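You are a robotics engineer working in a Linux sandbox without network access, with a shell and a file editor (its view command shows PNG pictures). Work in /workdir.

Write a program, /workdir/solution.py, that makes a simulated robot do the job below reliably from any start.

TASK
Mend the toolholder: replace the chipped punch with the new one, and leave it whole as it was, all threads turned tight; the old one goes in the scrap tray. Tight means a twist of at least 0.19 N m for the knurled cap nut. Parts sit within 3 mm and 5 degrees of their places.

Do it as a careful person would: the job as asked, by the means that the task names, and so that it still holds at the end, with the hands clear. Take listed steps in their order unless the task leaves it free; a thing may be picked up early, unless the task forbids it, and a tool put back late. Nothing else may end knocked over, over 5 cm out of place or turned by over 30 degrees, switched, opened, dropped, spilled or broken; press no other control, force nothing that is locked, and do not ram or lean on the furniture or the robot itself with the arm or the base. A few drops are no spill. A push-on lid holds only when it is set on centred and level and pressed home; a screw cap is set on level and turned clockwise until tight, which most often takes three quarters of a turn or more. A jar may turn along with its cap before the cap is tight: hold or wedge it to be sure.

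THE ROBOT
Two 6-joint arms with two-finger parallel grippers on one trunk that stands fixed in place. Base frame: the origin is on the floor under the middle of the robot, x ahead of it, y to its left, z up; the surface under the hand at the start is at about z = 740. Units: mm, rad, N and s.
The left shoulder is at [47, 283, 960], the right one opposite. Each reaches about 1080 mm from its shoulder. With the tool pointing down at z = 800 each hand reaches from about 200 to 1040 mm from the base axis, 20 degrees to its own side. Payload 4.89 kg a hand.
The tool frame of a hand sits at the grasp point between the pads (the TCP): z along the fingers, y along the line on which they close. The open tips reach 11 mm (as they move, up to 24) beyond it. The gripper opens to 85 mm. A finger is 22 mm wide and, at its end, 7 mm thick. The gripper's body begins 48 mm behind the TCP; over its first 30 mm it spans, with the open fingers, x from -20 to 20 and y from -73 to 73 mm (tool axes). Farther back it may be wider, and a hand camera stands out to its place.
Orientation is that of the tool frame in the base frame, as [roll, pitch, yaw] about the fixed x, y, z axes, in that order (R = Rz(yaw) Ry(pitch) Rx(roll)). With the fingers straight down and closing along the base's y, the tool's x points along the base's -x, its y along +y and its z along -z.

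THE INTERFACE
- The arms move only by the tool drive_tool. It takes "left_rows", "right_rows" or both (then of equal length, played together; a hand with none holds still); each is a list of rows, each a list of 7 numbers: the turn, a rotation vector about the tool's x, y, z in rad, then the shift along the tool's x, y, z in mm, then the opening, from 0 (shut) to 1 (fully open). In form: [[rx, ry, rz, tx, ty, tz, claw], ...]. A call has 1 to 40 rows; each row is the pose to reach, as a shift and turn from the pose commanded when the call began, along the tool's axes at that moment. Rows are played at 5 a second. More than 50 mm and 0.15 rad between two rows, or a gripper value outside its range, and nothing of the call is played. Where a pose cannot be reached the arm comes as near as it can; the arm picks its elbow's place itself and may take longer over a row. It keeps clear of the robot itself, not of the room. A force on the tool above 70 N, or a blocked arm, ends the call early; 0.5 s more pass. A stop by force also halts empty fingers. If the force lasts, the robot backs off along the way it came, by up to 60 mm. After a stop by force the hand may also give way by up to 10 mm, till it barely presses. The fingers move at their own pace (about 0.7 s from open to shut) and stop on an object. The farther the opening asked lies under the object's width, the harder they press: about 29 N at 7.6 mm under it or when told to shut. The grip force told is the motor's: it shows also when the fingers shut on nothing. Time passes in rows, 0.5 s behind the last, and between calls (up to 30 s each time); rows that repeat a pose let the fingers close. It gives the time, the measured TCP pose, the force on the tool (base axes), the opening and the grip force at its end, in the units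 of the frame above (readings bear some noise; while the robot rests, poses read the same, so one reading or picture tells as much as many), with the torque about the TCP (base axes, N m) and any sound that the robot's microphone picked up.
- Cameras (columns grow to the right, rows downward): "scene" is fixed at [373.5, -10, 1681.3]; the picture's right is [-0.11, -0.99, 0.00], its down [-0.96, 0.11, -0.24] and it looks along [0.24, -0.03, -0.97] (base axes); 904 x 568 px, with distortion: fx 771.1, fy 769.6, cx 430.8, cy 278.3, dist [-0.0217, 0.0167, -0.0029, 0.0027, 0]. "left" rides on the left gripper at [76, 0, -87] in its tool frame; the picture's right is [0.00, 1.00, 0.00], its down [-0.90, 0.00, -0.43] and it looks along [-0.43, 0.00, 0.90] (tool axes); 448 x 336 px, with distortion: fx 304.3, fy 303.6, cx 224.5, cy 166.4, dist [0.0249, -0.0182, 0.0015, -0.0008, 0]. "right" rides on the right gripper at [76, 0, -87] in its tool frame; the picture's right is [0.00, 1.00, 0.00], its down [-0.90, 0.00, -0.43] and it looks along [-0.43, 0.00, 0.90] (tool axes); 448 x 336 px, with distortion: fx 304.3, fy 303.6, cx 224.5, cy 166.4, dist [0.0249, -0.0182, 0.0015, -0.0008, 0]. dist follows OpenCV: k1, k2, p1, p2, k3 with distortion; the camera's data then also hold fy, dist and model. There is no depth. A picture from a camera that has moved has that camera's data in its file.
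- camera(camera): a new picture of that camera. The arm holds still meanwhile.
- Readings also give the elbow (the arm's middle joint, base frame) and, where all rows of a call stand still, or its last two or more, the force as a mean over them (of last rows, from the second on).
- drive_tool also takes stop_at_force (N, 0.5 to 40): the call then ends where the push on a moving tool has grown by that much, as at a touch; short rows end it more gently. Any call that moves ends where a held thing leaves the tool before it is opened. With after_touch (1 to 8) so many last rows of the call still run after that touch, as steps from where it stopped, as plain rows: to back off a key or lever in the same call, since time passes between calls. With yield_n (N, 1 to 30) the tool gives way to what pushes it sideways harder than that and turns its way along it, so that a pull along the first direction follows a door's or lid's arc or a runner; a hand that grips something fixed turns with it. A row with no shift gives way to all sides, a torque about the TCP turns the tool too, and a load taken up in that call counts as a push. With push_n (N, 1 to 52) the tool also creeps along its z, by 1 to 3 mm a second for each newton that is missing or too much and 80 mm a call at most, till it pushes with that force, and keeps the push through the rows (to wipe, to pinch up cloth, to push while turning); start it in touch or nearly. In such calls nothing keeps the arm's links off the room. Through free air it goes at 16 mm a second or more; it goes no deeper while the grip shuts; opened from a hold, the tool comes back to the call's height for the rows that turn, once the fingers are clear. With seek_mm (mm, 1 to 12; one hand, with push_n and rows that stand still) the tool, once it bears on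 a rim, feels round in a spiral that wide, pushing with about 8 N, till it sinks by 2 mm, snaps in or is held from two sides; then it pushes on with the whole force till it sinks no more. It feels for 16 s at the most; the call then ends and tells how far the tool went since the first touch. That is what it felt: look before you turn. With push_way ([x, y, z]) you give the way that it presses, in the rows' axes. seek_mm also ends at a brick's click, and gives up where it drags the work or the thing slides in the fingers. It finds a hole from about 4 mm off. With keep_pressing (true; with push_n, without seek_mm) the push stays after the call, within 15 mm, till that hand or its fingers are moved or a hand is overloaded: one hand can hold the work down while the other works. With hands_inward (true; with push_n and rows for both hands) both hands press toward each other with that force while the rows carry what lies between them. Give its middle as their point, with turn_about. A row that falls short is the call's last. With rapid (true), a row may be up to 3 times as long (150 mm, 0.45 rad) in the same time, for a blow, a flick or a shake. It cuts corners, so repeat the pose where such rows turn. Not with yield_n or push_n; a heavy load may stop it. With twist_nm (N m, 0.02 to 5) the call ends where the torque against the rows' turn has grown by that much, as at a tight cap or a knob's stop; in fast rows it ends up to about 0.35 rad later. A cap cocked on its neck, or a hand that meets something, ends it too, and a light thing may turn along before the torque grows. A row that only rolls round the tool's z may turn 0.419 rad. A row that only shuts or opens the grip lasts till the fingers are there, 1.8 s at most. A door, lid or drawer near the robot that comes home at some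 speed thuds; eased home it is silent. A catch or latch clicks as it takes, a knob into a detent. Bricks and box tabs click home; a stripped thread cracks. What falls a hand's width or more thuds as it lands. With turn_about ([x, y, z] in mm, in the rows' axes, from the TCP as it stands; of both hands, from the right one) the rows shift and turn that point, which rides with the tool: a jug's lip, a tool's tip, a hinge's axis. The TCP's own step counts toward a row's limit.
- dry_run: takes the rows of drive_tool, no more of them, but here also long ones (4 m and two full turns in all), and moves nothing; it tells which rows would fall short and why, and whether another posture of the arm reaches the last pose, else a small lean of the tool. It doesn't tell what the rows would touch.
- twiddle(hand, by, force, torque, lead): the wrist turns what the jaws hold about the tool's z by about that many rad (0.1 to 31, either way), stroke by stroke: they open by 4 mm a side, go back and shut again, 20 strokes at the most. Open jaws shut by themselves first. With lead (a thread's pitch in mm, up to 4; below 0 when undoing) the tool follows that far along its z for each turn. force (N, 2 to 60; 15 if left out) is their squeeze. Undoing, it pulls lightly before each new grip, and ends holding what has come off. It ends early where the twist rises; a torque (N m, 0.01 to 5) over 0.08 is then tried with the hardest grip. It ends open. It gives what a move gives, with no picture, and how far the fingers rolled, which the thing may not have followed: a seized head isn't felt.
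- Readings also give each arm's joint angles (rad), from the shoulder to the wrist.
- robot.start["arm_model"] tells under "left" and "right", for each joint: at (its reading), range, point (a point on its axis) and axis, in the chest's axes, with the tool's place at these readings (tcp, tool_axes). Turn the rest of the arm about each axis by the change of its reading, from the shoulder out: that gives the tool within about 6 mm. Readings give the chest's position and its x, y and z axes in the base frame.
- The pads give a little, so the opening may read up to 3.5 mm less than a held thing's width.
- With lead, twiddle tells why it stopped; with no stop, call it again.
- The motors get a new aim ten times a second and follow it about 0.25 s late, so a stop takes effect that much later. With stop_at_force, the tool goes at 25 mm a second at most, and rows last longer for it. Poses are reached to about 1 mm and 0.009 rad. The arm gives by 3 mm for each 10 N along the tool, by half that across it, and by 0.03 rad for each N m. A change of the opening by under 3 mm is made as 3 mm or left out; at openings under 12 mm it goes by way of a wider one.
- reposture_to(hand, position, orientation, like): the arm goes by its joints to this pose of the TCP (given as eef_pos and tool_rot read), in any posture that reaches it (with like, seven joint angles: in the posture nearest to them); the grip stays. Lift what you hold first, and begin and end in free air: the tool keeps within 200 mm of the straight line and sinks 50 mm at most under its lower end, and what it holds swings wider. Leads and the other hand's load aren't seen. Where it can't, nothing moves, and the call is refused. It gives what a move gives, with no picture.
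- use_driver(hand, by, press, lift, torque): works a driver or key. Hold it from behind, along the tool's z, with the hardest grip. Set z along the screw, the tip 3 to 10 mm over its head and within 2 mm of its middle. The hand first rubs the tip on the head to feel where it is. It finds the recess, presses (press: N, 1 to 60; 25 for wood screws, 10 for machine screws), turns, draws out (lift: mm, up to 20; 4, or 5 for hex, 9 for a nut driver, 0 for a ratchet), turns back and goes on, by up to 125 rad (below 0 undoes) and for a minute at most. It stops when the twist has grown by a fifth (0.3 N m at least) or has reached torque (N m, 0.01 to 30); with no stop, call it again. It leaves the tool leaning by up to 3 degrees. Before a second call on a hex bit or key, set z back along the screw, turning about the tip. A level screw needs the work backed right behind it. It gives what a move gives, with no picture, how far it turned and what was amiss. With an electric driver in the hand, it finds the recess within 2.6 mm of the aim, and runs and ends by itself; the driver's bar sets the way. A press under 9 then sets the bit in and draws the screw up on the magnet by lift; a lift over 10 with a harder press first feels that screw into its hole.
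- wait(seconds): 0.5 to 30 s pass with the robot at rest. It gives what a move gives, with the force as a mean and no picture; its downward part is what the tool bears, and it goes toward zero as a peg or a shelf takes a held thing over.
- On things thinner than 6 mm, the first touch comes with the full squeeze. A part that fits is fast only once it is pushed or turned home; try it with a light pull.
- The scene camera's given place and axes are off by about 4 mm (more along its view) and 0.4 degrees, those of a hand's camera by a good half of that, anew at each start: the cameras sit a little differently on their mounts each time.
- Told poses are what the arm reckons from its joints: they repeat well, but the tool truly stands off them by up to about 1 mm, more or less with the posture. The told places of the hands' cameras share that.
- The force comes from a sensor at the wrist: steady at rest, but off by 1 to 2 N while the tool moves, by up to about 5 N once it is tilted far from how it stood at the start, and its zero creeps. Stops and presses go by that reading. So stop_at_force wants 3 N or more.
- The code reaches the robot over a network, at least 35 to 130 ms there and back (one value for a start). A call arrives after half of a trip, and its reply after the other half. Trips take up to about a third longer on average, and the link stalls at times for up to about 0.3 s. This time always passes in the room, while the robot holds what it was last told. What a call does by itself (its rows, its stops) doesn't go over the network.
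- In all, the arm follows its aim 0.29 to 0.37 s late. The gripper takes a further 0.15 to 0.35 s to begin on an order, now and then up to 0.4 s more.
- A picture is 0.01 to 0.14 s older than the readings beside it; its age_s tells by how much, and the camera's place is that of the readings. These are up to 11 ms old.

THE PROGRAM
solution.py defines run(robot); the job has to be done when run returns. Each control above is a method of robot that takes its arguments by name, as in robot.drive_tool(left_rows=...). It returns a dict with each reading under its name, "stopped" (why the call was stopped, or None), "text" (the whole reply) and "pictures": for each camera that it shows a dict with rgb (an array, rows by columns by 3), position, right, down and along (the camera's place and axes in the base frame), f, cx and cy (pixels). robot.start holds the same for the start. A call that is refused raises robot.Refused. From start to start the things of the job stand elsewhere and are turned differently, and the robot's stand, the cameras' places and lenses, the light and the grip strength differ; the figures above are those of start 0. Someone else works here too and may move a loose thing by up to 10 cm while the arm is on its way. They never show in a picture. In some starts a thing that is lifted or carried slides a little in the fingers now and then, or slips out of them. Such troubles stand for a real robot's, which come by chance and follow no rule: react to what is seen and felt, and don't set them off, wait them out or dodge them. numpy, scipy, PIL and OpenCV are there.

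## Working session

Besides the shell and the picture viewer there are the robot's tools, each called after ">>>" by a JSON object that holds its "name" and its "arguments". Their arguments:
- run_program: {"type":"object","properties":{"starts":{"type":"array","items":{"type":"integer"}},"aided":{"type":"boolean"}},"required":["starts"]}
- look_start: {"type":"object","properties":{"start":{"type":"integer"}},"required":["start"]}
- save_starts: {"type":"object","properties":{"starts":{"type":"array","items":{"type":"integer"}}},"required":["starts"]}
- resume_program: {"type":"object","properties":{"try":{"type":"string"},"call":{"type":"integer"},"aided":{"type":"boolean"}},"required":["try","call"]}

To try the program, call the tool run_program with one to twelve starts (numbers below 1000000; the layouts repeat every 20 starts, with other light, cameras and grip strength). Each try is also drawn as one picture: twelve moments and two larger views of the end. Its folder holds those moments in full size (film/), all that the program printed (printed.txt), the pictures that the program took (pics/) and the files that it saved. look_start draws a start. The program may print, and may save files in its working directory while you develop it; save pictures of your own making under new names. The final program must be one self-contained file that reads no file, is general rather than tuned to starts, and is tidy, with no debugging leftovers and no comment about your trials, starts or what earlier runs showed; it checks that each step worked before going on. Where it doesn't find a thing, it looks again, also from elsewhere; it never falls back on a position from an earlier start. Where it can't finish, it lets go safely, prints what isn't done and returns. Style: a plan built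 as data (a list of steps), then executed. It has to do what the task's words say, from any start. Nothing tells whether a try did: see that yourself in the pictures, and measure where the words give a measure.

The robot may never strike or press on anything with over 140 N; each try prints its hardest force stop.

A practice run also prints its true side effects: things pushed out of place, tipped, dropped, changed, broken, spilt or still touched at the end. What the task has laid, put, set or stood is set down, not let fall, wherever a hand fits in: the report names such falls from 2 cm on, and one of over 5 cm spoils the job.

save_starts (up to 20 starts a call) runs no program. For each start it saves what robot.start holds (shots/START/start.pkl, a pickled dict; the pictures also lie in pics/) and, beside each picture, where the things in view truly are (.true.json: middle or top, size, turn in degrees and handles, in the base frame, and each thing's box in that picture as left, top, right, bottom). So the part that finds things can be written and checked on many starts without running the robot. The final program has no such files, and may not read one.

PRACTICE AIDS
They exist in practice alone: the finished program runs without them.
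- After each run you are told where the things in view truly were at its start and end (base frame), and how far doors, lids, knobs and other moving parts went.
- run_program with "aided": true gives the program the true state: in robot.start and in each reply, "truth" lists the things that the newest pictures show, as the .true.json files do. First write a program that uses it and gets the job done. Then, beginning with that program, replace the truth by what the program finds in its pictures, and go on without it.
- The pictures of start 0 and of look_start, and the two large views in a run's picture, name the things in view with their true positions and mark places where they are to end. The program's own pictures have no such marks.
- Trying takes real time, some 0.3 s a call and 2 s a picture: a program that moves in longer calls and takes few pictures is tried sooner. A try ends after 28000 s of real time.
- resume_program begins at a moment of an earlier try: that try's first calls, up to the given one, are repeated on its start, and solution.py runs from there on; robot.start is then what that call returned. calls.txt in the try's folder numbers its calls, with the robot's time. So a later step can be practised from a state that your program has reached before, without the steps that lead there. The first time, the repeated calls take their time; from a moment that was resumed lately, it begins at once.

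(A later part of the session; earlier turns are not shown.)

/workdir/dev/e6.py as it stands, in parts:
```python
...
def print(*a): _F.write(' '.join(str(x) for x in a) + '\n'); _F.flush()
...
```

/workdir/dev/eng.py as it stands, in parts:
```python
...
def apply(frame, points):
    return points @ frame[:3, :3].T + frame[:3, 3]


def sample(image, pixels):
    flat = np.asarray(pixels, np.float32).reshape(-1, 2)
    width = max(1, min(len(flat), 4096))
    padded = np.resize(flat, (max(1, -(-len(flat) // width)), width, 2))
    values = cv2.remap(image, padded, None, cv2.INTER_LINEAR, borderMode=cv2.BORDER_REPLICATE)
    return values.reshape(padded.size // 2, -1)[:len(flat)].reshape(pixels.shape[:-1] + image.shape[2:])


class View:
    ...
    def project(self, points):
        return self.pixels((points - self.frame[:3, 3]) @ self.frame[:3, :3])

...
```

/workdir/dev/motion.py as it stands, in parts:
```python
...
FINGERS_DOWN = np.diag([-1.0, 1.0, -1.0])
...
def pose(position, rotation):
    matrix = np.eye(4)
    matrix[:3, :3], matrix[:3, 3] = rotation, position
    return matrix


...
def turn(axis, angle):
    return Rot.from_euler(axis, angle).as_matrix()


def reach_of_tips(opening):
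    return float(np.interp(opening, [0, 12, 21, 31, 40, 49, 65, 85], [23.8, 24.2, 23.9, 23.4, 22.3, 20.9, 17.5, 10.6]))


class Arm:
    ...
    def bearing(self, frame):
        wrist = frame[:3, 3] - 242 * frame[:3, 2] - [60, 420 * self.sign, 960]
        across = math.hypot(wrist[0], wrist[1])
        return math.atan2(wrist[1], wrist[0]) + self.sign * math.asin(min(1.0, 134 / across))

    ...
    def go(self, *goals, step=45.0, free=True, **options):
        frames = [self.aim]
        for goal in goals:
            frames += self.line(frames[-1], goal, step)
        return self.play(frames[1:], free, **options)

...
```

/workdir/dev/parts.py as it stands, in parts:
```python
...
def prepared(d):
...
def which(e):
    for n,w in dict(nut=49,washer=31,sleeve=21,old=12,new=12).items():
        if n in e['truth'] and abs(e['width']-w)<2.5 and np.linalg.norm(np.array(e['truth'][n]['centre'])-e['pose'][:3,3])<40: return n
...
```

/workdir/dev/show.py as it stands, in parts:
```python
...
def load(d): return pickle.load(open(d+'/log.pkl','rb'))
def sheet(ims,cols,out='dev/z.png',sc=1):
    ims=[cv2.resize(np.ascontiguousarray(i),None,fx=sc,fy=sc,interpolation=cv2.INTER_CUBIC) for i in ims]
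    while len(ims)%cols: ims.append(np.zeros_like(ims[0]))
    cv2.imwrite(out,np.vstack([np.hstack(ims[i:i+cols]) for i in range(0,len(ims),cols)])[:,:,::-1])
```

```bash
cd /workdir && cat dev/cal.py && cat dev/parts.py && cat dev/show.py dev/tile.py
```

```text
import sys,glob; sys.path.insert(0,'dev')
from show import *
exec(open('dev/motion.py').read()); exec(open('dev/eng.py').read())
np.set_printoptions(suppress=True,linewidth=170)
def plate(hx=24,hy=40,hr=4.5,L=52,W=36,outline=True):
    E=[circle(hr,0,(a*hx,b*hy),1.0) for a in(-1,1) for b in(-1,1)]
    c=[(W,L,0),(-W,L,0),(-W,-L,0),(W,-L,0)]
    if outline: E+=[segment(c[k],c[k-1],2.5) for k in range(4)]
    return Shape([],E,[(0,55,26.5,-1),(0,78,8,-1)])
def calibrate(L,shape,top=768,zs=3):
    views=[View(e['pic']) for e in L if e['tag']=='calib']
    H=np.array(L[0]['truth']['holder']['centre']);H[2]=top
    P=pose(H,np.eye(3))
    v=adjust(shape,views,lambda v,view: np.linalg.inv(view.told@nudge(v[:6]))@P@nudge(v[6:]),[3,3,3,.006,.006,.006,3,3,zs,0,0,.02],(10,8,6,4,3,2,1.5,1.5))
    return v,P@nudge(v[6:]),views
def draw(view,shape,frame,sc=4,pad=14,col=(0,255,0)):
    pts,px,n,_=traces(shape,view,np.linalg.inv(view.frame)@frame)
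    c=px.mean(0); r=int(max(np.ptp(px,axis=0))/2+pad)
    k=300/(2*r)
    M=np.array([[k,0,150-k*c[0]],[0,k,150-k*c[1]]])
    im=cv2.warpAffine(view.rgb,M,(300,300),flags=cv2.INTER_CUBIC)
    im=(255*(im.clip(0,255)/255)**0.75).astype(np.uint8)
    for p in px*k+M[:,2]: cv2.circle(im,(int(p[0]*16),int(p[1]*16)),14,col,-1,cv2.LINE_AA,4)
    return im
if __name__=='__main__':
    for s in range(0,20,4):
        d=pickle.load(open(f'shots/{s}/start.pkl','rb'))
        for side in('left','right'):
            T=pose(d[side+'_eef_pos'],Rot.from_euler('xyz',d[side+'_tool_rot']).as_matrix())
            M=np.linalg.inv(T)@View(d['pictures'][side]).told
            print(M[:3,3].round(1),M[:3,2].round(3),end=' ')
        print()
    ims=[]
    for d in sorted(glob.glob('runs/00[78]_*')):
        L=load(d); print(d[5:],end=' ')
        for sh in (plate(),plate(outline=False)):
            v,P,views=calibrate(L,sh)
            for w in views: w.frame=w.told@nudge(v[:6])
            per=np.array([(fit(sh,[w],P,[3,3,3,0,0,.02])-P)[:3,3] for w in views])
            print(v[:3].round(1),(v[3:6]*1000).round(0),v[6:9].round(2),'sd',per.std(0).round(2),np.round(np.mean([agreement(sh,w,P)[0] for w in views]),2),end=' | ')
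        print()
        if len(ims)<8: ims+=[draw(w,plate(),P) for w in views]
    sheet(ims,4,sc=1.25)
import sys,glob; sys.path.insert(0,'dev')
from cal import *
def body(rings,circles,screens=()): return Shape(rings,[circle(r,z,spacing=1.2) for r,z in circles],screens)
SH=dict(
 new=body([(0,8,10.5,-1),(8,74,6,-1)],[(10.5,0),(10.5,8),(6,8),(6,38),(5.8,74)]),
 old=body([(0,8,10.5,-1),(8,74,6,-1)],[(10.5,0),(10.5,8),(6,8),(6,38),(5.8,74)]),
 sleeve=body([(0,30,10.5,6.5)],[(10.5,0),(10.5,30),(6.5,30),(6.5,0)]),
 washer=body([(0,8,15.5,7)],[(15.5,0),(15.5,8),(7,8),(7,0)]),
 nut=body([(0,28,24.5,17),(28,33,24.5,7.5)],[(24.5,0),(24.3,32),(7.5,33),(17,0)]))
HT=dict(new=74,old=74,sleeve=30,washer=8,nut=33)
def prepared(d):
    L=load(d); sh=plate(L=51.7,W=35.7)
    v,P,views=calibrate(L,sh,768,0.01)
    for e in L:
        if e['cam']=='left':
            e['view']=View(e['pic'],nudge(v[:6]))
    M=np.mean([np.linalg.inv(e['pose'])@e['view'].frame for e in L if e['cam']=='left'],0)
    M[:3,:3]=Rot.from_matrix(M[:3,:3]).as_matrix()
    return L,P,M
def which(e):
    for n,w in dict(nut=49,washer=31,sleeve=21,old=12,new=12).items():
        if n in e['truth'] and abs(e['width']-w)<2.5 and np.linalg.norm(np.array(e['truth'][n]['centre'])-e['pose'][:3,3])<40: return n
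if __name__=='__main__':
    ims=[];ims2=[]; R={}
    for d in sorted(glob.glob('runs/00[78]_*')):
        if d.endswith('t7'): continue
        L,P,M=prepared(d); off=P[:3,3]-[*L[0]['truth']['holder']['centre'][:2],768]
        for i,e in enumerate(L):
            if e['tag'] in('hover','lifted','carried'):
                n=which(e)
                if not n: continue
                v=e['view']; T=v.frame@np.linalg.inv(M)
                g=dict(nut=30,washer=25,sleeve=44,old=66,new=66)[n]
                F=T@pose([0,0,g],FINGERS_DOWN)
                G=fit(SH[n],[v],F,[3,.5,3,0.005,.1,0],T[:3,:3],HT[n]/2)
                Q=np.linalg.inv(T)@G
                tc=(np.linalg.inv(T)@[*(e['truth'][n]['centre']+off),1])[:3]
                R.setdefault('hand '+n,[]).append([*(Q[:3,3]+Q[:3,2]*HT[n]/2-tc),math.degrees(Q[0,2]),agreement(SH[n],v,G)[0]])
                if d[-2:] in('t9','t5') and e['tag']=='hover': ims.append(draw(v,SH[n],G))
            if e['tag']=='find' and L[i+1]['tag']=='find':
                n=which(L[i+2])
                if not n: continue
                c=np.array(e['truth'][n]['centre'])+off
                F=pose([*c[:2],752],np.eye(3)); vs=[e['view'],L[i+1]['view']]
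                G=fit(SH[n],vs,moved(F,[1.5,-1.5,0]),[3,3,3,.1,.1,0],middle=HT[n]/2)
                G1=fit(SH[n],vs[:1],moved(F,[1.5,-1.5,0]),[3,3,0,0,0,0],middle=HT[n]/2)
                R.setdefault('find '+n,[]).append([*(G[:3,3]+G[:3,2]*HT[n]/2-F[:3,3]-[0,0,HT[n]/2]),*np.degrees(G[:2,2]),*(G1-F)[:2,3],agreement(SH[n],vs[0],G)[0]])
                if d[-2:] in('t9',): ims2+=[draw(w,SH[n],G,pad=8) for w in vs]
    for k,a in R.items(): a=np.array(a); print(k,len(a),'mean',a.mean(0).round(2),'sd',a.std(0).round(2))
    sheet(ims+ims2[:8],4,sc=1.2)
import pickle,cv2,numpy as np
def load(d): return pickle.load(open(d+'/log.pkl','rb'))
def sheet(ims,cols,out='dev/z.png',sc=1):
    ims=[cv2.resize(np.ascontiguousarray(i),None,fx=sc,fy=sc,interpolation=cv2.INTER_CUBIC) for i in ims]
    while len(ims)%cols: ims.append(np.zeros_like(ims[0]))
    cv2.imwrite(out,np.vstack([np.hstack(ims[i:i+cols]) for i in range(0,len(ims),cols)])[:,:,::-1])
import sys,cv2,numpy as np
# tile.py out scale cols files...
out,sc,cols=sys.argv[1],float(sys.argv[2]),int(sys.argv[3])
ims=[]
for f in sys.argv[4:]:
    im=cv2.imread(f)
    if im.shape[1]>500: im=cv2.resize(im,(448,336),interpolation=cv2.INTER_AREA)
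    im=cv2.resize(im,None,fx=sc,fy=sc,interpolation=cv2.INTER_CUBIC)
    cv2.putText(im,'/'.join(f.split('/')[-3::2])[:-4],(5,15),0,0.5,(0,0,255),1)
    ims.append(im)
while len(ims)%cols: ims.append(np.zeros_like(ims[0]))
cv2.imwrite(out,np.vstack([np.hstack(ims[i:i+cols]) for i in range(0,len(ims),cols)]))
```

View /workdir/start0/pics/000_scene.png

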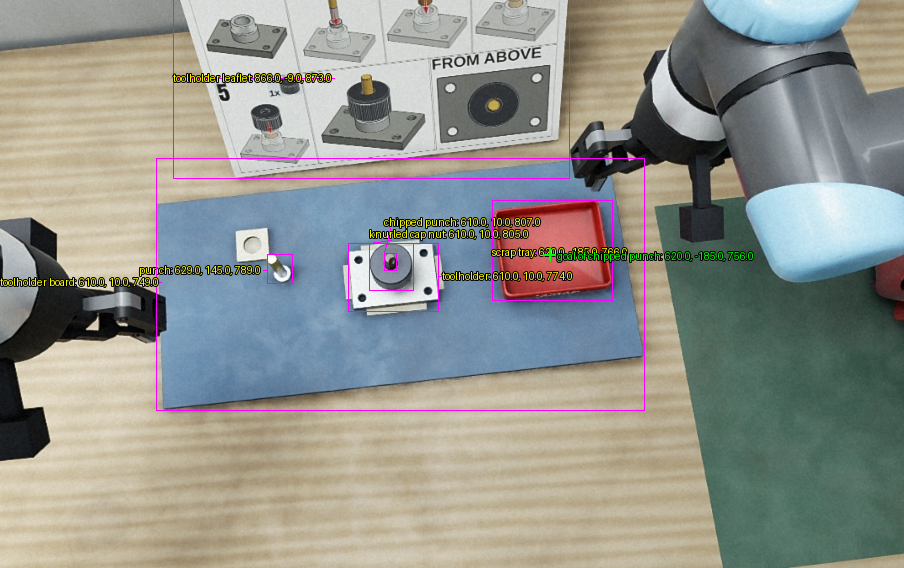

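View /workdir/dev/z.png

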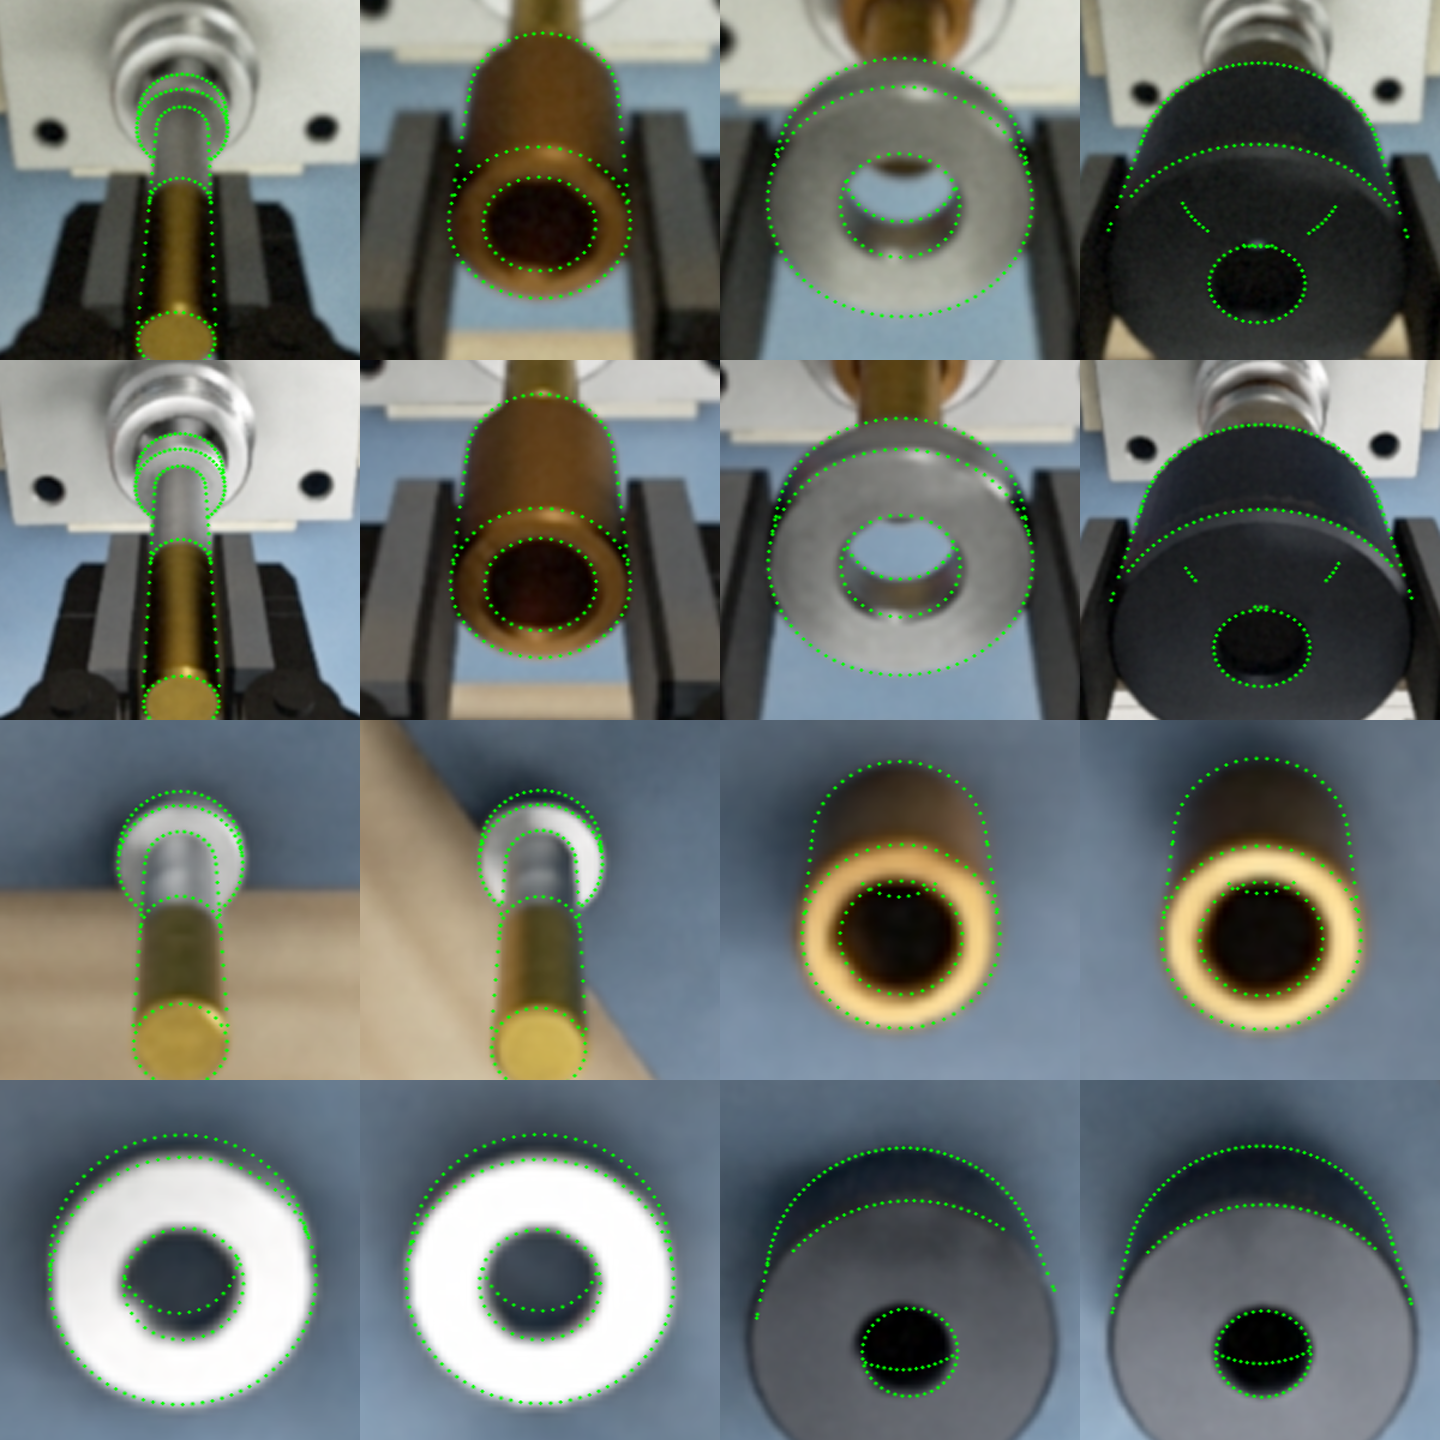

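```bash
cd /workdir && python3 -c "
import json,glob
print(json.dumps(json.load(open(glob.glob('shots/18/pics/000_scene.true.json')[0])))[:2500])
for s in range(20):
    T=json.load(open(f'shots/{s}/pics/000_scene.true.json'))
    T=T if isinstance(T,list) else T.get('things',T)
    d={t['name']:t for t in T}
    print(s,[(k[:10],d[k]['centre']) for k in ('toolholder','punch','scrap tray','toolholder leaflet') if k in d], d['toolholder leaflet']['size'],d['toolholder leaflet'].get('turn'))
"; ls runs/008_start7; cat runs/008_start2/printed.txt | tail -32 | cut -c1-170
```

```text
{"time_s": 0.0, "things": [{"name": "punch", "centre": [775.0, 205.0, 771.0], "size": [21.0, 21.0, 74.0], "yaw": -17.0, "tilt": 49, "foot_top_z": [738.0, 805.0], "box": [205, 214, 242, 271]}, {"name": "knurled cap nut", "centre": [610.0, 10.0, 805.0], "size": [49.0, 49.0, 33.0], "yaw": -90.0, "tilt": 0, "foot_top_z": [788.0, 821.0], "box": [396, 267, 438, 314]}, {"name": "chipped punch", "centre": [610.0, 10.0, 807.0], "size": [21.0, 21.0, 74.0], "yaw": -90.0, "tilt": 0, "foot_top_z": [770.0, 844.0], "box": [411, 277, 422, 293]}, {"name": "holder scrap", "top": [620.0, -185.0, 756.0], "size": [124.0, 104.0], "yaw": -90.0}, {"name": "scrap tray", "centre": [620.0, -185.0, 766.0], "size": [130.0, 110.0, 28.0], "yaw": -90.0, "tilt": 0, "foot_top_z": [752.0, 780.0], "box": [492, 171, 623, 289]}, {"name": "toolholder", "centre": [610.0, 10.0, 774.0], "size": [104.0, 72.0, 44.0], "yaw": -90.0, "tilt": 0, "foot_top_z": [752.0, 796.0], "box": [368, 257, 468, 344]}, {"name": "toolholder board", "centre": [610.0, 10.0, 749.0], "size": [580.0, 260.0, 19.0], "yaw": -90.0, "tilt": 0, "foot_top_z": [740.0, 759.0], "box": [165, 128, 673, 498]}]}
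0 [('toolholder', [610.0, 10.0, 774.0]), ('punch', [629.0, 145.0, 789.0]), ('scrap tray', [620.0, -185.0, 766.0]), ('toolholder', [866.0, -9.0, 873.0])] [420.0, 193.0, 265.0] None
calls.txt
film
film.png
log.pkl
pics
printed.txt
solution.py
    find washer [520.0, -80.0, 756.0] tilt 0 in hand [  0.4  -0.3 120.7]
    gripped washer [520.0, -80.0, 756.0] tilt 0 in hand [ 0.5  0.1 21.6]
lifted washer t=158 [520.  -79.8 877.6] e [0.  0.2 0.5] F [ 0.9 -0.1 -0.4] tw 0.0 w 30.8 
hover t=159 [610.  -90.5 877.3] e [ 0.  -0.4  0.2] F [ 0.  -0.5 -0.4] tw -0.01 w 30.8 
    hover washer [610.0, -90.0, 855.0] tilt 0 in hand [ 0.   0.5 22.3]
in, off by 0.4 t=162 [610.1 -90.2 833.4] e [ 0.1 -0.2 -0. ] F [ 0.1 -0.1  1.7] tw 0.01 w 30.8 stopped in row 12 (left hand): the force on the tool changed by as much as w
    inserted washer [610.0, -90.0, 812.0] tilt 0 in hand [ 0.1  0.2 21.4]
    stack washer [610.0, -90.0, 812.0] tilt 0 in hand [-0.   0.5 75.2]
    find nut [526.0, 0.0, 768.0] tilt 0 in hand [  0.5  -0.3 118.4]
    find nut [526.0, 0.0, 768.0] tilt 0 in hand [5.000e-01 1.000e-01 1.092e+02]
    gripped nut [526.0, 0.0, 768.0] tilt 0 in hand [ 0.3  0.4 14. ]
lifted nut t=174 [ 5.259e+02 -1.000e-01  8.818e+02] e [-0.1 -0.1 -0.2] F [ 0.  -0.3 -3. ] tw 0.0 w 48.7 
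hover t=176 [610.3 -90.8 882.2] e [ 0.2 -0.6  0.2] F [ 0.2  1.1 -2.6] tw -0.01 w 48.7 
    hover nut [610.0, -90.0, 869.0] tilt 0 in hand [ 0.2  0.8 13.2]
in, off by 6.4 t=180 [610.3 -90.3 824.4] e [ 0.3 -0.3 -0. ] F [ 0.1 -0.1 -1.2] tw 0.0 w 48.7 stopped in row 17 (left hand): the force on the tool changed by as much as wa
    inserted nut [610.0, -90.0, 811.0] tilt 0 in hand [ 0.4  0.3 13.4]
stroke t=190 [609.5 -90.2 823.4] e [0. 0. 0.] F [-0.4  0.6  5.2] tw 0.04 w 48.4 
    screwing nut [610.0, -90.0, 810.0] tilt 0 in hand [ 0.5 -0.3 13.4]
stroke t=203 [610.2 -90.1 820.5] e [0. 0. 0.] F [-0.2  0.2  3.2] tw 0.05 w 48.7 
    screwing nut [610.0, -90.0, 808.0] tilt 0 in hand [-0.2 -0.  12.5]
stroke t=215 [609.9 -89.9 818.2] e [0. 0. 0.] F [-0.2  1.   4.9] tw 0.03 w 48.7 
    screwing nut [610.0, -90.0, 807.0] tilt 0 in hand [ 0.1  0.1 11.2]
stroke t=227 [610.4 -90.  815.4] e [0. 0. 0.] F [-0.6  0.2  2.9] tw -0.05 w 48.7 
    screwing nut [610.0, -90.0, 805.0] tilt 0 in hand [-0.4  0.1 10.4]
stroke t=238 [609.7 -90.1 811.9] e [0. 0. 0.] F [ 1. -1.  0.] tw -0.31 w 48.7 stopped in row 18 (left hand): the torque grew by the amount asked; the commanded pose is 
    screwing nut [610.0, -90.0, 804.0] tilt 0 in hand [0.3 0.1 7.9]
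tight t=240 [609.7 -90.  812. ] e [0.  0.1 0.1] F [ 0.1  0.5 -0.5] tw 0.05 w 48.7 
tight t=241 [609.8 -90.  812.1] e [0.1 0.1 0.2] F [ 0.6 -0.7  0. ] tw 0.25 w 48.4 
tight t=242 [609.8 -90.  812.2] e [0.1 0.1 0.3] F [-0.1  0.5  0. ] tw 0.35 w 48.4 
tight t=243 [609.9 -89.9 812.3] e [0.2 0.2 0.4] F [-0.3 -0.1 -0.5] tw 0.39 w 48.7 
tight t=244 [609.7 -90.  812.3] e [0.  0.1 0.4] F [ 0.3 -0.2 -0.3] tw 0.45 w 48.7 
    end nut [610.0, -90.0, 804.0] tilt 0 in hand [-0.1 -0.3 88.6]Traceback (most recent call last):
  File "<string>", line 8, in <module>
    print(s,[(k[:10],d[k]['centre']) for k in ('toolholder','punch','scrap tray','toolholder leaflet') if k in d], d['toolholder leaflet']['size'],d['toolholder leaflet'].get('turn'))
                                                                                                                   ~^^^^^^^^^^^^^^^^^^^^^^
KeyError: 'toolholder leaflet'
```

```bash
cd /workdir && python3 - <<'E'
import sys; sys.path.insert(0,'dev')
from show import *
L=load('runs/008_start2')
ims=[e['pic']['rgb'] for e in L if e['cam']=='left' and e['tag'] in('calib','stack')][:12]
print([e['tag'] for e in L])
sheet(ims,3,sc=1.1)
E
```

```text
['calib', 'calib', 'calib', 'calib', 'scene', 'gripped', 'lifted', 'carried', 'parked', 'stack', 'gripped', 'lifted', 'carried', 'parked', 'stack', 'gripped', 'lifted', 'carried', 'parked', 'stack', 'gripped', 'lifted', 'carried', 'parked', 'find', 'find', 'gripped', 'hover', 'inserted', 'stack', 'find', 'find', 'gripped', 'hover', 'inserted', 'stack', 'find', 'find', 'gripped', 'hover', 'inserted', 'stack', 'find', 'find', 'gripped', 'hover', 'inserted', 'screwing', 'screwing', 'screwing', 'screwing', 'screwing', 'end']
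```

```bash
cd /workdir && python3 -c "
import json,glob
for s in range(20):
    d={}
    for f in glob.glob(f'shots/{s}/pics/*.true.json'):
        d.update({t['name']:t for t in json.load(open(f))['things']})
    H=d['toolholder']['centre']
    print(s,H[:2],[(k[-7:],[a-b for a,b in zip(d[k]['centre'][:2],H)]) for k in ('punch','scrap tray','toolholder leaflet') if k in d], d.get('toolholder leaflet',{}).get('yaw'),[k for k in d if k not in ('punch','scrap tray','toolholder leaflet','toolholder','knurled cap nut','chipped punch','holder scrap','toolholder board')])
"
```

```text
0 [610.0, 10.0] [('punch', [19.0, 135.0]), ('ap tray', [10.0, -195.0]), ('leaflet', [256.0, -19.0])] -89.0 []
1 [660.0, 10.0] [('punch', [55.0, 121.0]), ('ap tray', [10.0, -195.0])] None []
2 [610.0, -90.0] [('punch', [63.0, -75.0]), ('ap tray', [10.0, -195.0]), ('leaflet', [253.0, -76.0])] -91.0 ['cloth']
3 [860.0, 60.0] [('punch', [77.0, 65.0]), ('ap tray', [10.0, -195.0])] None []
4 [660.0, 110.0] [('punch', [-29.0, 124.0]), ('ap tray', [10.0, -195.0]), ('leaflet', [244.0, 23.0])] -90.0 ['cloth']
5 [660.0, 60.0] [('punch', [118.0, 123.0]), ('ap tray', [10.0, -195.0])] None []
6 [660.0, -40.0] [('punch', [65.0, -10.0]), ('ap tray', [10.0, -195.0])] None ['cloth']
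7 [710.0, -90.0] [('punch', [19.0, 170.0]), ('ap tray', [10.0, -195.0])] None ['cloth']
8 [660.0, 110.0] [('punch', [34.0, -84.0]), ('ap tray', [10.0, -195.0])] None []
9 [610.0, 10.0] [('punch', [122.0, 209.0]), ('ap tray', [10.0, -195.0]), ('leaflet', [249.0, -68.0])] -90.0 []
10 [610.0, 60.0] [('punch', [-1.0, 95.0]), ('ap tray', [10.0, -195.0]), ('leaflet', [255.0, 28.0])] -91.0 []
11 [660.0, 60.0] [('punch', [95.0, 75.0]), ('ap tray', [10.0, -195.0]), ('leaflet', [251.0, 16.0])] -91.0 []
12 [660.0, 60.0] [('punch', [27.0, 81.0]), ('ap tray', [10.0, -195.0]), ('leaflet', [256.0, 24.0])] -89.0 []
13 [660.0, 10.0] [('punch', [-16.0, 219.0]), ('ap tray', [10.0, -195.0])] None []
14 [660.0, -40.0] [('punch', [76.0, -62.0]), ('ap tray', [10.0, -195.0]), ('leaflet', [250.0, 44.0])] -91.0 []
15 [660.0, 60.0] [('punch', [-1.0, 100.0]), ('ap tray', [10.0, -195.0]), ('leaflet', [258.0, 81.0])] -88.0 []
16 [610.0, 60.0] [('punch', [31.0, -93.0]), ('ap tray', [10.0, -195.0]), ('leaflet', [256.0, -25.0])] -88.0 []
17 [610.0, 10.0] [('punch', [10.0, 158.0]), ('ap tray', [10.0, -195.0]), ('leaflet', [260.0, -6.0])] -92.0 []
18 [610.0, 10.0] [('punch', [165.0, 195.0]), ('ap tray', [10.0, -195.0])] None []
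19 [660.0, 110.0] [('punch', [91.0, 220.0]), ('ap tray', [10.0, -195.0])] None []
```

View /workdir/dev/z.png

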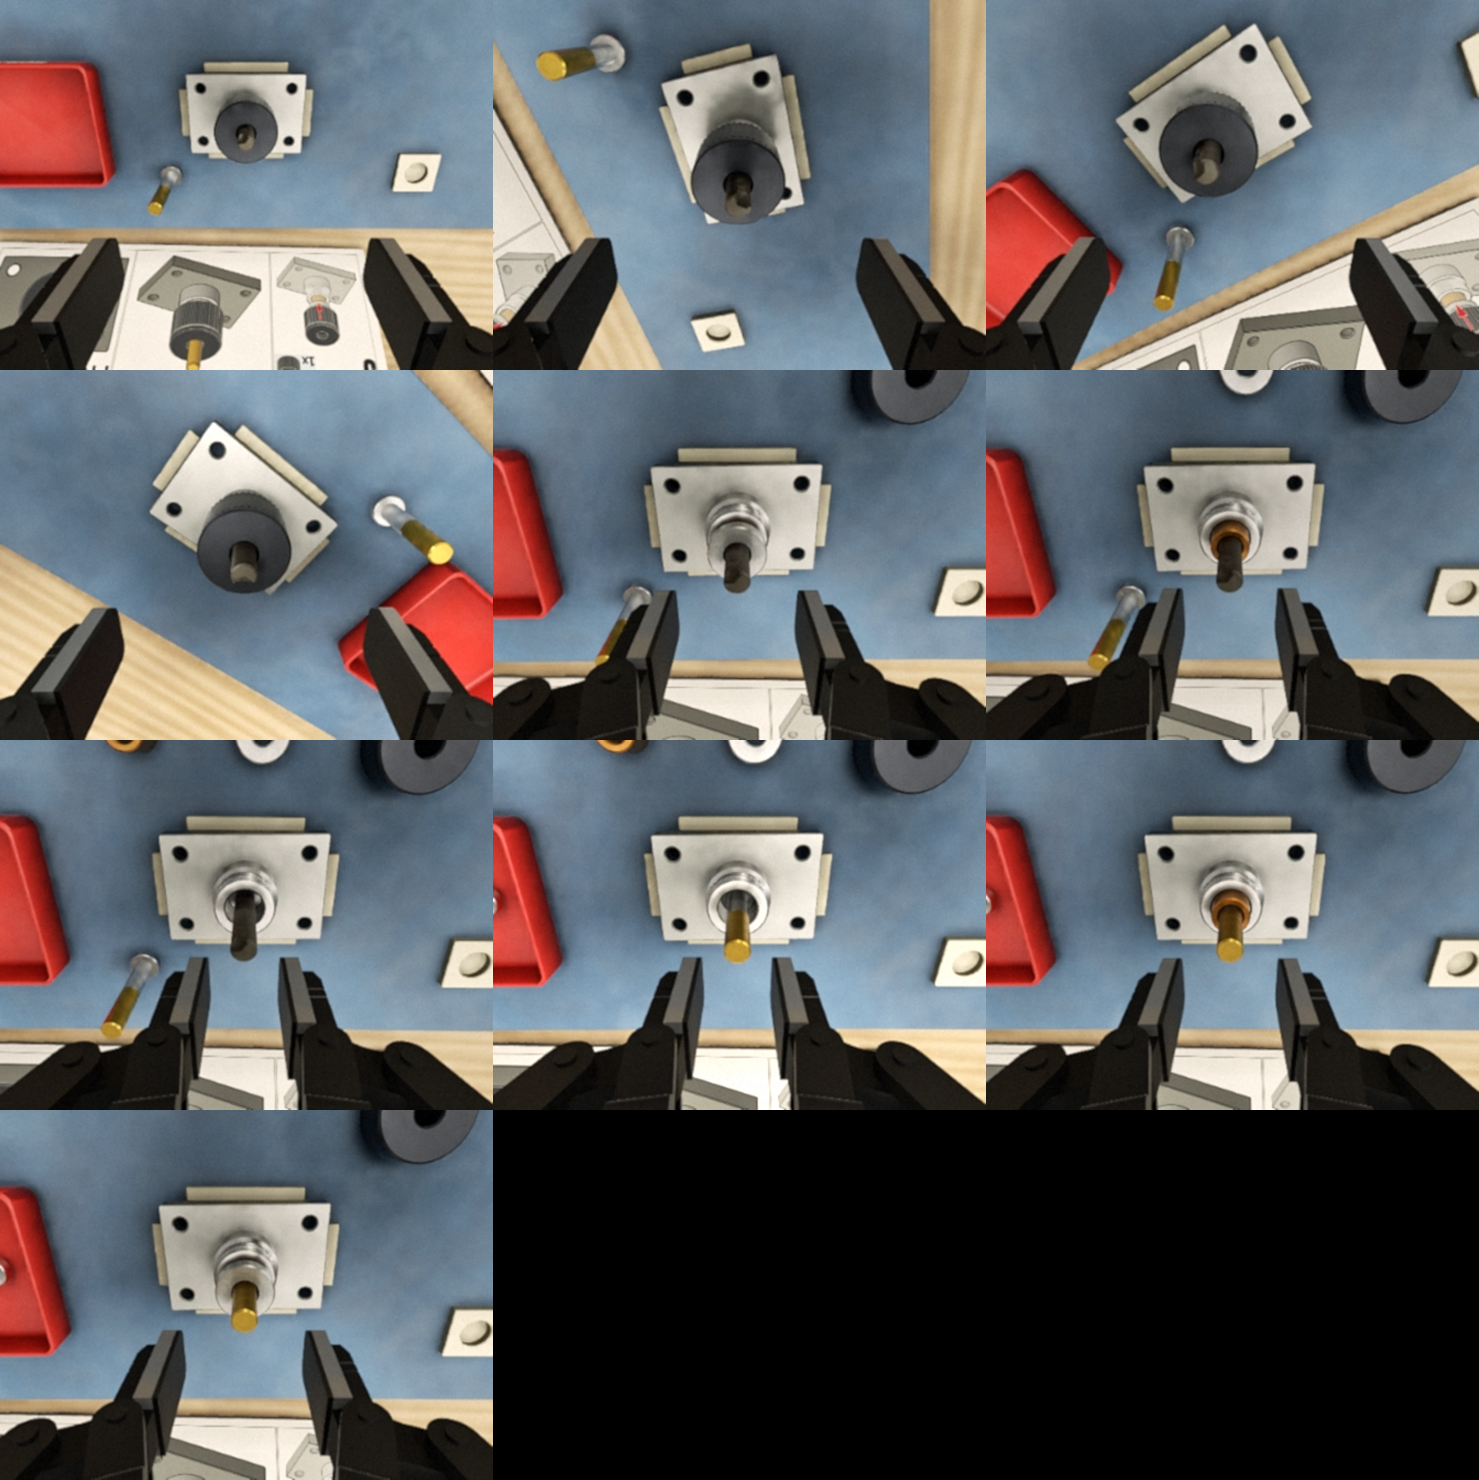

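```bash
cd /workdir && cat > dev/e7.py <<'E'
import pickle
LOG = []
NAMES = {'punch':'new','chipped punch':'old','knurled cap nut':'nut','thrust washer':'washer','clamping sleeve':'sleeve','toolholder':'holder','scrap tray':'tray'}
TRUE = {}
def upd(r):
    for t in r.get('truth', []):
        if t['name'] in NAMES: TRUE[NAMES[t['name']]] = t
def dn(p, yaw=0.): return pose(p, turn('z', yaw) @ FINGERS_DOWN)
def run(robot):
    try: job(robot)
    finally: pickle.dump(LOG, open('log.pkl', 'wb'))
def job(robot):
    A = Arm(robot, 'left'); B = Arm(robot, 'right'); upd(robot.start)
    def look(tag, part=None, cam='left'):
        r = robot.camera(camera=cam); upd(r)
        LOG.append(dict(tag=tag, cam=cam, pic=r['pictures'][cam], pose=A.pose.copy(), width=A.width, truth=dict(TRUE), seen=[t['name'] for t in r['truth']]))
    H = np.array(TRUE['holder']['centre']); H[2] = 752
    B.go(dn([450, -520, 1080]))
    b = A.bearing(dn(H + [0, 0, 100]))
    for off, yaw in (([0, 0, 230], 0), ([0, 0, 140], b + 1.9), ([20, 0, 140], b), ([0, 0, 140], b - 1.9)):
        A.go(dn(H + off, yaw)); look('calib')
    out = []
    for name, off, op, z in (('board', [-90, 0], 0, 0), ('plate', [0, 41], 0, 15), ('nut', [0, 0], 30, 69)):
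        A.opening = op
        yaw = 0
        tip = reach_of_tips(op)
        A.go(dn(H + [*off, 140], yaw))
        if name == 'plate':
            off = [-31, 30]; A.go(dn(H + [-36, 0, 140], 1.57)); continue
        A.go(dn(H + [*off, z + tip + 6], yaw))
        for step in (1.0, 0.5):
            A.go(dn(H + [*off, z + tip - 5], yaw), step=step, stop_at_force=4, free=False)
            out.append((name, round(A.pose[2, 3] - reach_of_tips(A.width), 2), A.force[2], A.width))
            A.go(dn(H + [*off, z + tip + 6], yaw))
        A.go(dn(H + [*off, 140], yaw))
    print(out)
    LOG.append(dict(tag='touch', cam='', out=out))
E
cat dev/motion.py dev/e7.py > solution.py
cat > dev/col.py <<'E'
import sys,glob; sys.path.insert(0,'dev')
from parts import *
S={}
def add(k,view,pts,bal,ref):
    px=view.project(np.array(pts,float)); ok=(px>4).all(1)&(px<[440,200]).all(1) if view.rgb.shape[1]<500 else (px>4).all(1)&(px<[900,560]).all(1)
    if ok.any(): S.setdefault(k,[]).append(sample(view.rgb,px[ok])/bal)
for d in sorted(glob.glob('runs/00[78]_*')):
    if d.endswith('t7'): continue
    L,P,M=prepared(d)
    pl=np.array([[a,b,0] for a in(-28,-10,10,28) for b in(-48,-30,30,48) if (abs(a),abs(b))!=(28,48) and abs(a)+abs(b)>50])
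    bal=np.median(np.vstack([sample(e['view'].rgb,e['view'].project(apply(P,pl))) for e in L if e['tag']=='calib']),0)
    print(d,bal.round(0),[int(np.median(sample(e['view'].rgb,e['view'].project(apply(P,pl))))) for e in L if e['tag'] in('calib','stack')])
    for i,e in enumerate(L):
        if e['cam']!='left': continue
        v=e['view']; T=e['truth']; eye=v.frame[:3,3]
        def side(c,r,zs):
            u=(eye-c)*[1,1,0]; u/=np.linalg.norm(u)
            return [c+r*(turn('z',a)@u)+[0,0,z] for a in(-.8,-.4,0,.4,.8) for z in zs]
        def top(c,r,z): return [c+[r*math.cos(a),r*math.sin(a),z] for a in np.arange(0,6.2,.7)]
        if e['tag']=='calib':
            add('board',v,apply(P,np.array([[a,b,-16] for a in(-110,-90,-70) for b in range(-250,250,25)])),bal,0)
            add('wood',v,apply(P,np.array([[a,b,-28] for a in(-200,-170,-150) for b in range(-250,250,25)])),bal,0)
            add('tray',v,apply(P,np.array([[10+a,-195+b,-12] for a in(-30,0,30) for b in(-30,0,30)])),bal,0)
            add('plate',v,apply(P,pl),bal,0)
            c=np.array([*P[:2,3],770]); add('old',v,side(c,6,[62,66,70])+top(c,2,74),bal,0)
        if e['tag']=='find':
            j=i+1 if L[i+1]['tag']!='find' else i+2; n=which(L[j])
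            if not n: continue
            c=np.array([*T[n]['centre'][:2],752.])
            if n=='new': add('gold',v,side(c,6,[44,52,60,68])+top(c,2,74),bal,0); add('shaft',v,side(c,6,[14,22,30]),bal,0); add('head',v,side(c,8.2,[8]),bal,0)
            if n=='sleeve': add('sleeve side',v,side(c,10.5,[6,14,22]),bal,0); add('sleeve top',v,top(c,8.5,30),bal,0)
            if n=='washer': add('washer',v,top(c,11,8),bal,0)
            if n=='nut': add('nut top',v,top(c,16,33),bal,0); add('nut side',v,side(c,24.5,[8,16,24]),bal,0)
for k,a in S.items():
    a=np.vstack(a); s=a.sum(1)+0.06
    q=lambda x: np.percentile(x,[3,20,50,80,97]).round(2)
    print('%-12s'%k,len(a),'warm',q((a[:,0]-a[:,2])/s),'red',q((a[:,0]+a[:,2]-2*a[:,1])/s),'lum',q(s/3))
E
python3 dev/col.py
```

```text
runs/007_start1 [157. 157. 156.] [174, 108, 149, 161, 157, 155, 163, 154, 160, 155]
runs/007_start10 [191. 184. 172.] [197, 130, 194, 185, 212, 197, 199, 215, 200, 199, 213]
runs/007_start4 [151. 153. 157.] [159, 99, 159, 152, 153, 171, 169, 165, 164, 165]
runs/008_start11 [189. 183. 171.] [208, 99, 170, 190, 169, 181, 190, 201, 202, 192]
runs/008_start12 [190. 186. 167.] [211, 94, 175, 186, 206, 189, 174, 171, 192, 201, 177]
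runs/008_start2 [202. 197. 184.] [213, 163, 187, 196, 194, 181, 190, 218, 198, 194]
runs/008_start5 [196. 199. 183.] [214, 105, 198, 174, 195, 170, 192, 195, 199, 195]
runs/008_start6 [196. 188. 170.] [215, 108, 179, 167, 200, 161, 179, 173, 193, 186]
runs/008_start8 [239. 231. 215.] [250, 143, 209, 232, 220, 228, 221, 237, 229, 230, 248]
runs/008_start9 [170. 171. 167.] [206, 127, 159, 162, 178, 190, 181, 182, 203, 199]
board        686 warm [-0.16 -0.15 -0.13 -0.12 -0.11] red [-0.    0.    0.01  0.02  0.02] lum [0.42 0.49 0.55 0.63 0.75]
tray         98 warm [0.32 0.36 0.41 0.45 0.51] red [0.28 0.33 0.37 0.41 0.46] lum [0.47 0.54 0.6  0.65 0.68]
plate        320 warm [-0.05 -0.02 -0.    0.    0.06] red [-0.02 -0.    0.    0.01  0.03] lum [0.24 0.58 1.02 1.16 1.3 ]
old          960 warm [0.03 0.05 0.08 0.12 0.17] red [-0.06 -0.03 -0.02 -0.01  0.02] lum [0.1  0.15 0.22 0.42 0.58]
wood         158 warm [0.09 0.11 0.12 0.14 0.15] red [-0.03 -0.03 -0.02 -0.02 -0.01] lum [0.66 0.72 0.81 0.91 0.99]
gold         638 warm [-0.03  0.09  0.23  0.31  0.36] red [-0.2  -0.16 -0.13 -0.06  0.  ] lum [0.17 0.23 0.31 0.66 0.99]
shaft        330 warm [-0.06 -0.03 -0.02 -0.    0.01] red [-0.01 -0.    0.    0.01  0.02] lum [0.37 0.44 0.53 0.65 0.83]
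head         110 warm [-0.03 -0.01 -0.01  0.    0.02] red [-0.01 -0.    0.    0.01  0.01] lum [0.49 0.67 0.87 1.06 1.25]
sleeve side  300 warm [-0.08  0.03  0.14  0.21  0.27] red [-0.04 -0.01  0.01  0.02  0.05] lum [0.11 0.14 0.17 0.24 0.35]
sleeve top   180 warm [0.11 0.18 0.22 0.27 0.33] red [-0.09 -0.07 -0.06 -0.05 -0.02] lum [0.43 0.7  0.85 1.01 1.11]
washer       180 warm [-0.04 -0.03 -0.02 -0.01  0.  ] red [0.   0.01 0.01 0.02 0.02] lum [1.13 1.25 1.33 1.41 1.52]
nut top      198 warm [-0.08 -0.06 -0.04 -0.03 -0.02] red [0.   0.01 0.02 0.03 0.04] lum [0.24 0.35 0.46 0.53 0.66]
nut side     330 warm [-0.3  -0.23 -0.19 -0.15 -0.11] red [-0.03  0.    0.02  0.05  0.11] lum [0.07 0.09 0.13 0.17 0.25]
```

>>> {"name": "run_program", "arguments": {"starts": [0,5,7,13], "aided": true}}

```text
start 0: the program ran to its end; ended at 45 s after 25 calls; force stops 0; side effects: none; picture: runs/010_start0/film.png
truly, at the start (base frame, mm): punch middle [629.0, 145.0, 789.0], turned 171.0 degrees; knurled cap nut middle [610.0, 10.0, 805.0], turned -90.0 degrees; chipped punch middle [610.0, 10.0, 807.0], turned -90.0 degrees; holder scrap top [620.0, -185.0, 756.0], turned -90.0 degrees; scrap tray middle [620.0, -185.0, 766.0], turned -90.0 degrees; toolholder middle [610.0, 10.0, 774.0], turned -90.0 degrees; toolholder board middle [610.0, 10.0, 749.0], turned -90.0 degrees; toolholder leaflet middle [866.0, -9.0, 873.0], turned -89.0 degrees
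truly, at the end (base frame, mm): knurled cap nut middle [610.0, 10.0, 805.0], turned -90.0 degrees; chipped punch middle [610.0, 10.0, 807.0], turned -90.0 degrees; holder scrap top [620.0, -185.0, 756.0], turned -90.0 degrees; toolholder middle [610.0, 10.0, 774.0], turned -90.0 degrees; toolholder board middle [610.0, 10.0, 749.0], turned -90.0 degrees; scrap tray middle [620.0, -185.0, 766.0], turned -90.0 degrees; toolholder leaflet middle [866.0, -9.0, 873.0], turned -89.0 degrees; cloth middle [526.0, -670.0, 761.0], its own corners [[436.0, -755.0, 750.0], [436.0, -649.0, 747.0], [604.0, -665.0, 741.0], [538.0, -773.0, 746.0]], 23% lying open
[('board', np.float64(751.9), np.float64(1.0), 0.0), ('board', np.float64(752.0), np.float64(0.9), 0.0), ('nut', np.float64(821.35), np.float64(0.9), 30.1), ('nut', np.float64(821.46), np.float64(0.8), 30.1)]

start 5: the program ran to its end; ended at 49 s after 25 calls; force stops 0; side effects: none; picture: runs/010_start5/film.png
truly, at the start (base frame, mm): punch middle [778.0, 183.0, 789.0], turned 158.0 degrees; knurled cap nut middle [660.0, 60.0, 805.0], turned -90.0 degrees; chipped punch middle [660.0, 60.0, 807.0], turned -90.0 degrees; holder scrap top [670.0, -135.0, 756.0], turned -90.0 degrees; scrap tray middle [670.0, -135.0, 766.0], turned -90.0 degrees; toolholder middle [660.0, 60.0, 774.0], turned -90.0 degrees; toolholder board middle [660.0, 60.0, 749.0], turned -90.0 degrees
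truly, at the end (base frame, mm): punch middle [778.0, 183.0, 789.0], turned 158.0 degrees; knurled cap nut middle [660.0, 60.0, 805.0], turned -90.0 degrees; chipped punch middle [660.0, 60.0, 807.0], turned -90.0 degrees; holder scrap top [670.0, -135.0, 756.0], turned -90.0 degrees; toolholder middle [660.0, 60.0, 774.0], turned -90.0 degrees; toolholder board middle [660.0, 60.0, 749.0], turned -90.0 degrees; scrap tray middle [670.0, -135.0, 766.0], turned -90.0 degrees; toolholder leaflet middle [924.0, 139.0, 873.0], turned -89.0 degrees; cloth middle [576.0, -620.0, 761.0], its own corners [[486.0, -705.0, 750.0], [486.0, -599.0, 747.0], [654.0, -615.0, 741.0], [588.0, -723.0, 746.0]], 23% lying open
[('board', np.float64(752.3), np.float64(1.0), 0.0), ('board', np.float64(752.6), np.float64(0.0), 0.0), ('nut', np.float64(821.85), np.float64(1.0), 30.0), ('nut', np.float64(821.95), np.float64(0.5), 30.0)]

start 7: the program ran to its end; ended at 47 s after 25 calls; force stops 0; side effects: none; picture: runs/010_start7/film.png
truly, at the start (base frame, mm): punch middle [729.0, 80.0, 789.0], turned -56.0 degrees; knurled cap nut middle [710.0, -90.0, 805.0], turned -90.0 degrees; chipped punch middle [710.0, -90.0, 807.0], turned -90.0 degrees; holder scrap top [720.0, -285.0, 756.0], turned -90.0 degrees; scrap tray middle [720.0, -285.0, 766.0], turned -90.0 degrees; toolholder middle [710.0, -90.0, 774.0], turned -90.0 degrees; toolholder board middle [710.0, -90.0, 749.0], turned -90.0 degrees; cloth middle [626.0, -770.0, 761.0], its own corners [[536.0, -855.0, 750.0], [536.0, -749.0, 747.0], [704.0, -765.0, 741.0], [638.0, -873.0, 746.0]], 23% lying open
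truly, at the end (base frame, mm): knurled cap nut middle [710.0, -90.0, 805.0], turned -90.0 degrees; chipped punch middle [710.0, -90.0, 807.0], turned -90.0 degrees; holder scrap top [720.0, -285.0, 756.0], turned -90.0 degrees; toolholder middle [710.0, -90.0, 774.0], turned -90.0 degrees; toolholder board middle [710.0, -90.0, 749.0], turned -90.0 degrees; scrap tray middle [720.0, -285.0, 766.0], turned -90.0 degrees; toolholder leaflet middle [965.0, -40.0, 873.0], turned -91.0 degrees; cloth middle [626.0, -770.0, 761.0], its own corners [[536.0, -855.0, 750.0], [536.0, -749.0, 747.0], [704.0, -765.0, 741.0], [638.0, -873.0, 746.0]], 23% lying open
[('board', np.float64(751.9), np.float64(1.2), 0.0), ('board', np.float64(751.9), np.float64(1.0), 0.0), ('nut', np.float64(821.26), np.float64(1.3), 30.1), ('nut', np.float64(821.26), np.float64(0.8), 30.1)]

start 13: the program ran to its end; ended at 47 s after 25 calls; force stops 0; side effects: none; picture: runs/010_start13/film.png
truly, at the start (base frame, mm): punch middle [644.0, 229.0, 789.0], turned 102.0 degrees; knurled cap nut middle [660.0, 10.0, 805.0], turned -90.0 degrees; chipped punch middle [660.0, 10.0, 807.0], turned -90.0 degrees; holder scrap top [670.0, -185.0, 756.0], turned -90.0 degrees; scrap tray middle [670.0, -185.0, 766.0], turned -90.0 degrees; toolholder middle [660.0, 10.0, 774.0], turned -90.0 degrees; toolholder board middle [660.0, 10.0, 749.0], turned -90.0 degrees
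truly, at the end (base frame, mm): punch middle [644.0, 229.0, 789.0], turned 102.0 degrees; knurled cap nut middle [660.0, 10.0, 805.0], turned -90.0 degrees; chipped punch middle [660.0, 10.0, 807.0], turned -90.0 degrees; holder scrap top [670.0, -185.0, 756.0], turned -90.0 degrees; toolholder middle [660.0, 10.0, 774.0], turned -90.0 degrees; toolholder board middle [660.0, 10.0, 749.0], turned -90.0 degrees; scrap tray middle [670.0, -185.0, 766.0], turned -90.0 degrees; toolholder leaflet middle [912.0, 50.0, 873.0], turned -92.0 degrees; cloth middle [576.0, -670.0, 761.0], its own corners [[486.0, -755.0, 750.0], [486.0, -649.0, 747.0], [654.0, -665.0, 741.0], [588.0, -773.0, 746.0]], 23% lying open
[('board', np.float64(751.9), np.float64(1.4), 0.0), ('board', np.float64(752.0), np.float64(1.1), 0.0), ('nut', np.float64(821.26), np.float64(1.1), 30.1), ('nut', np.float64(821.46), np.float64(1.0), 30.1)]
```

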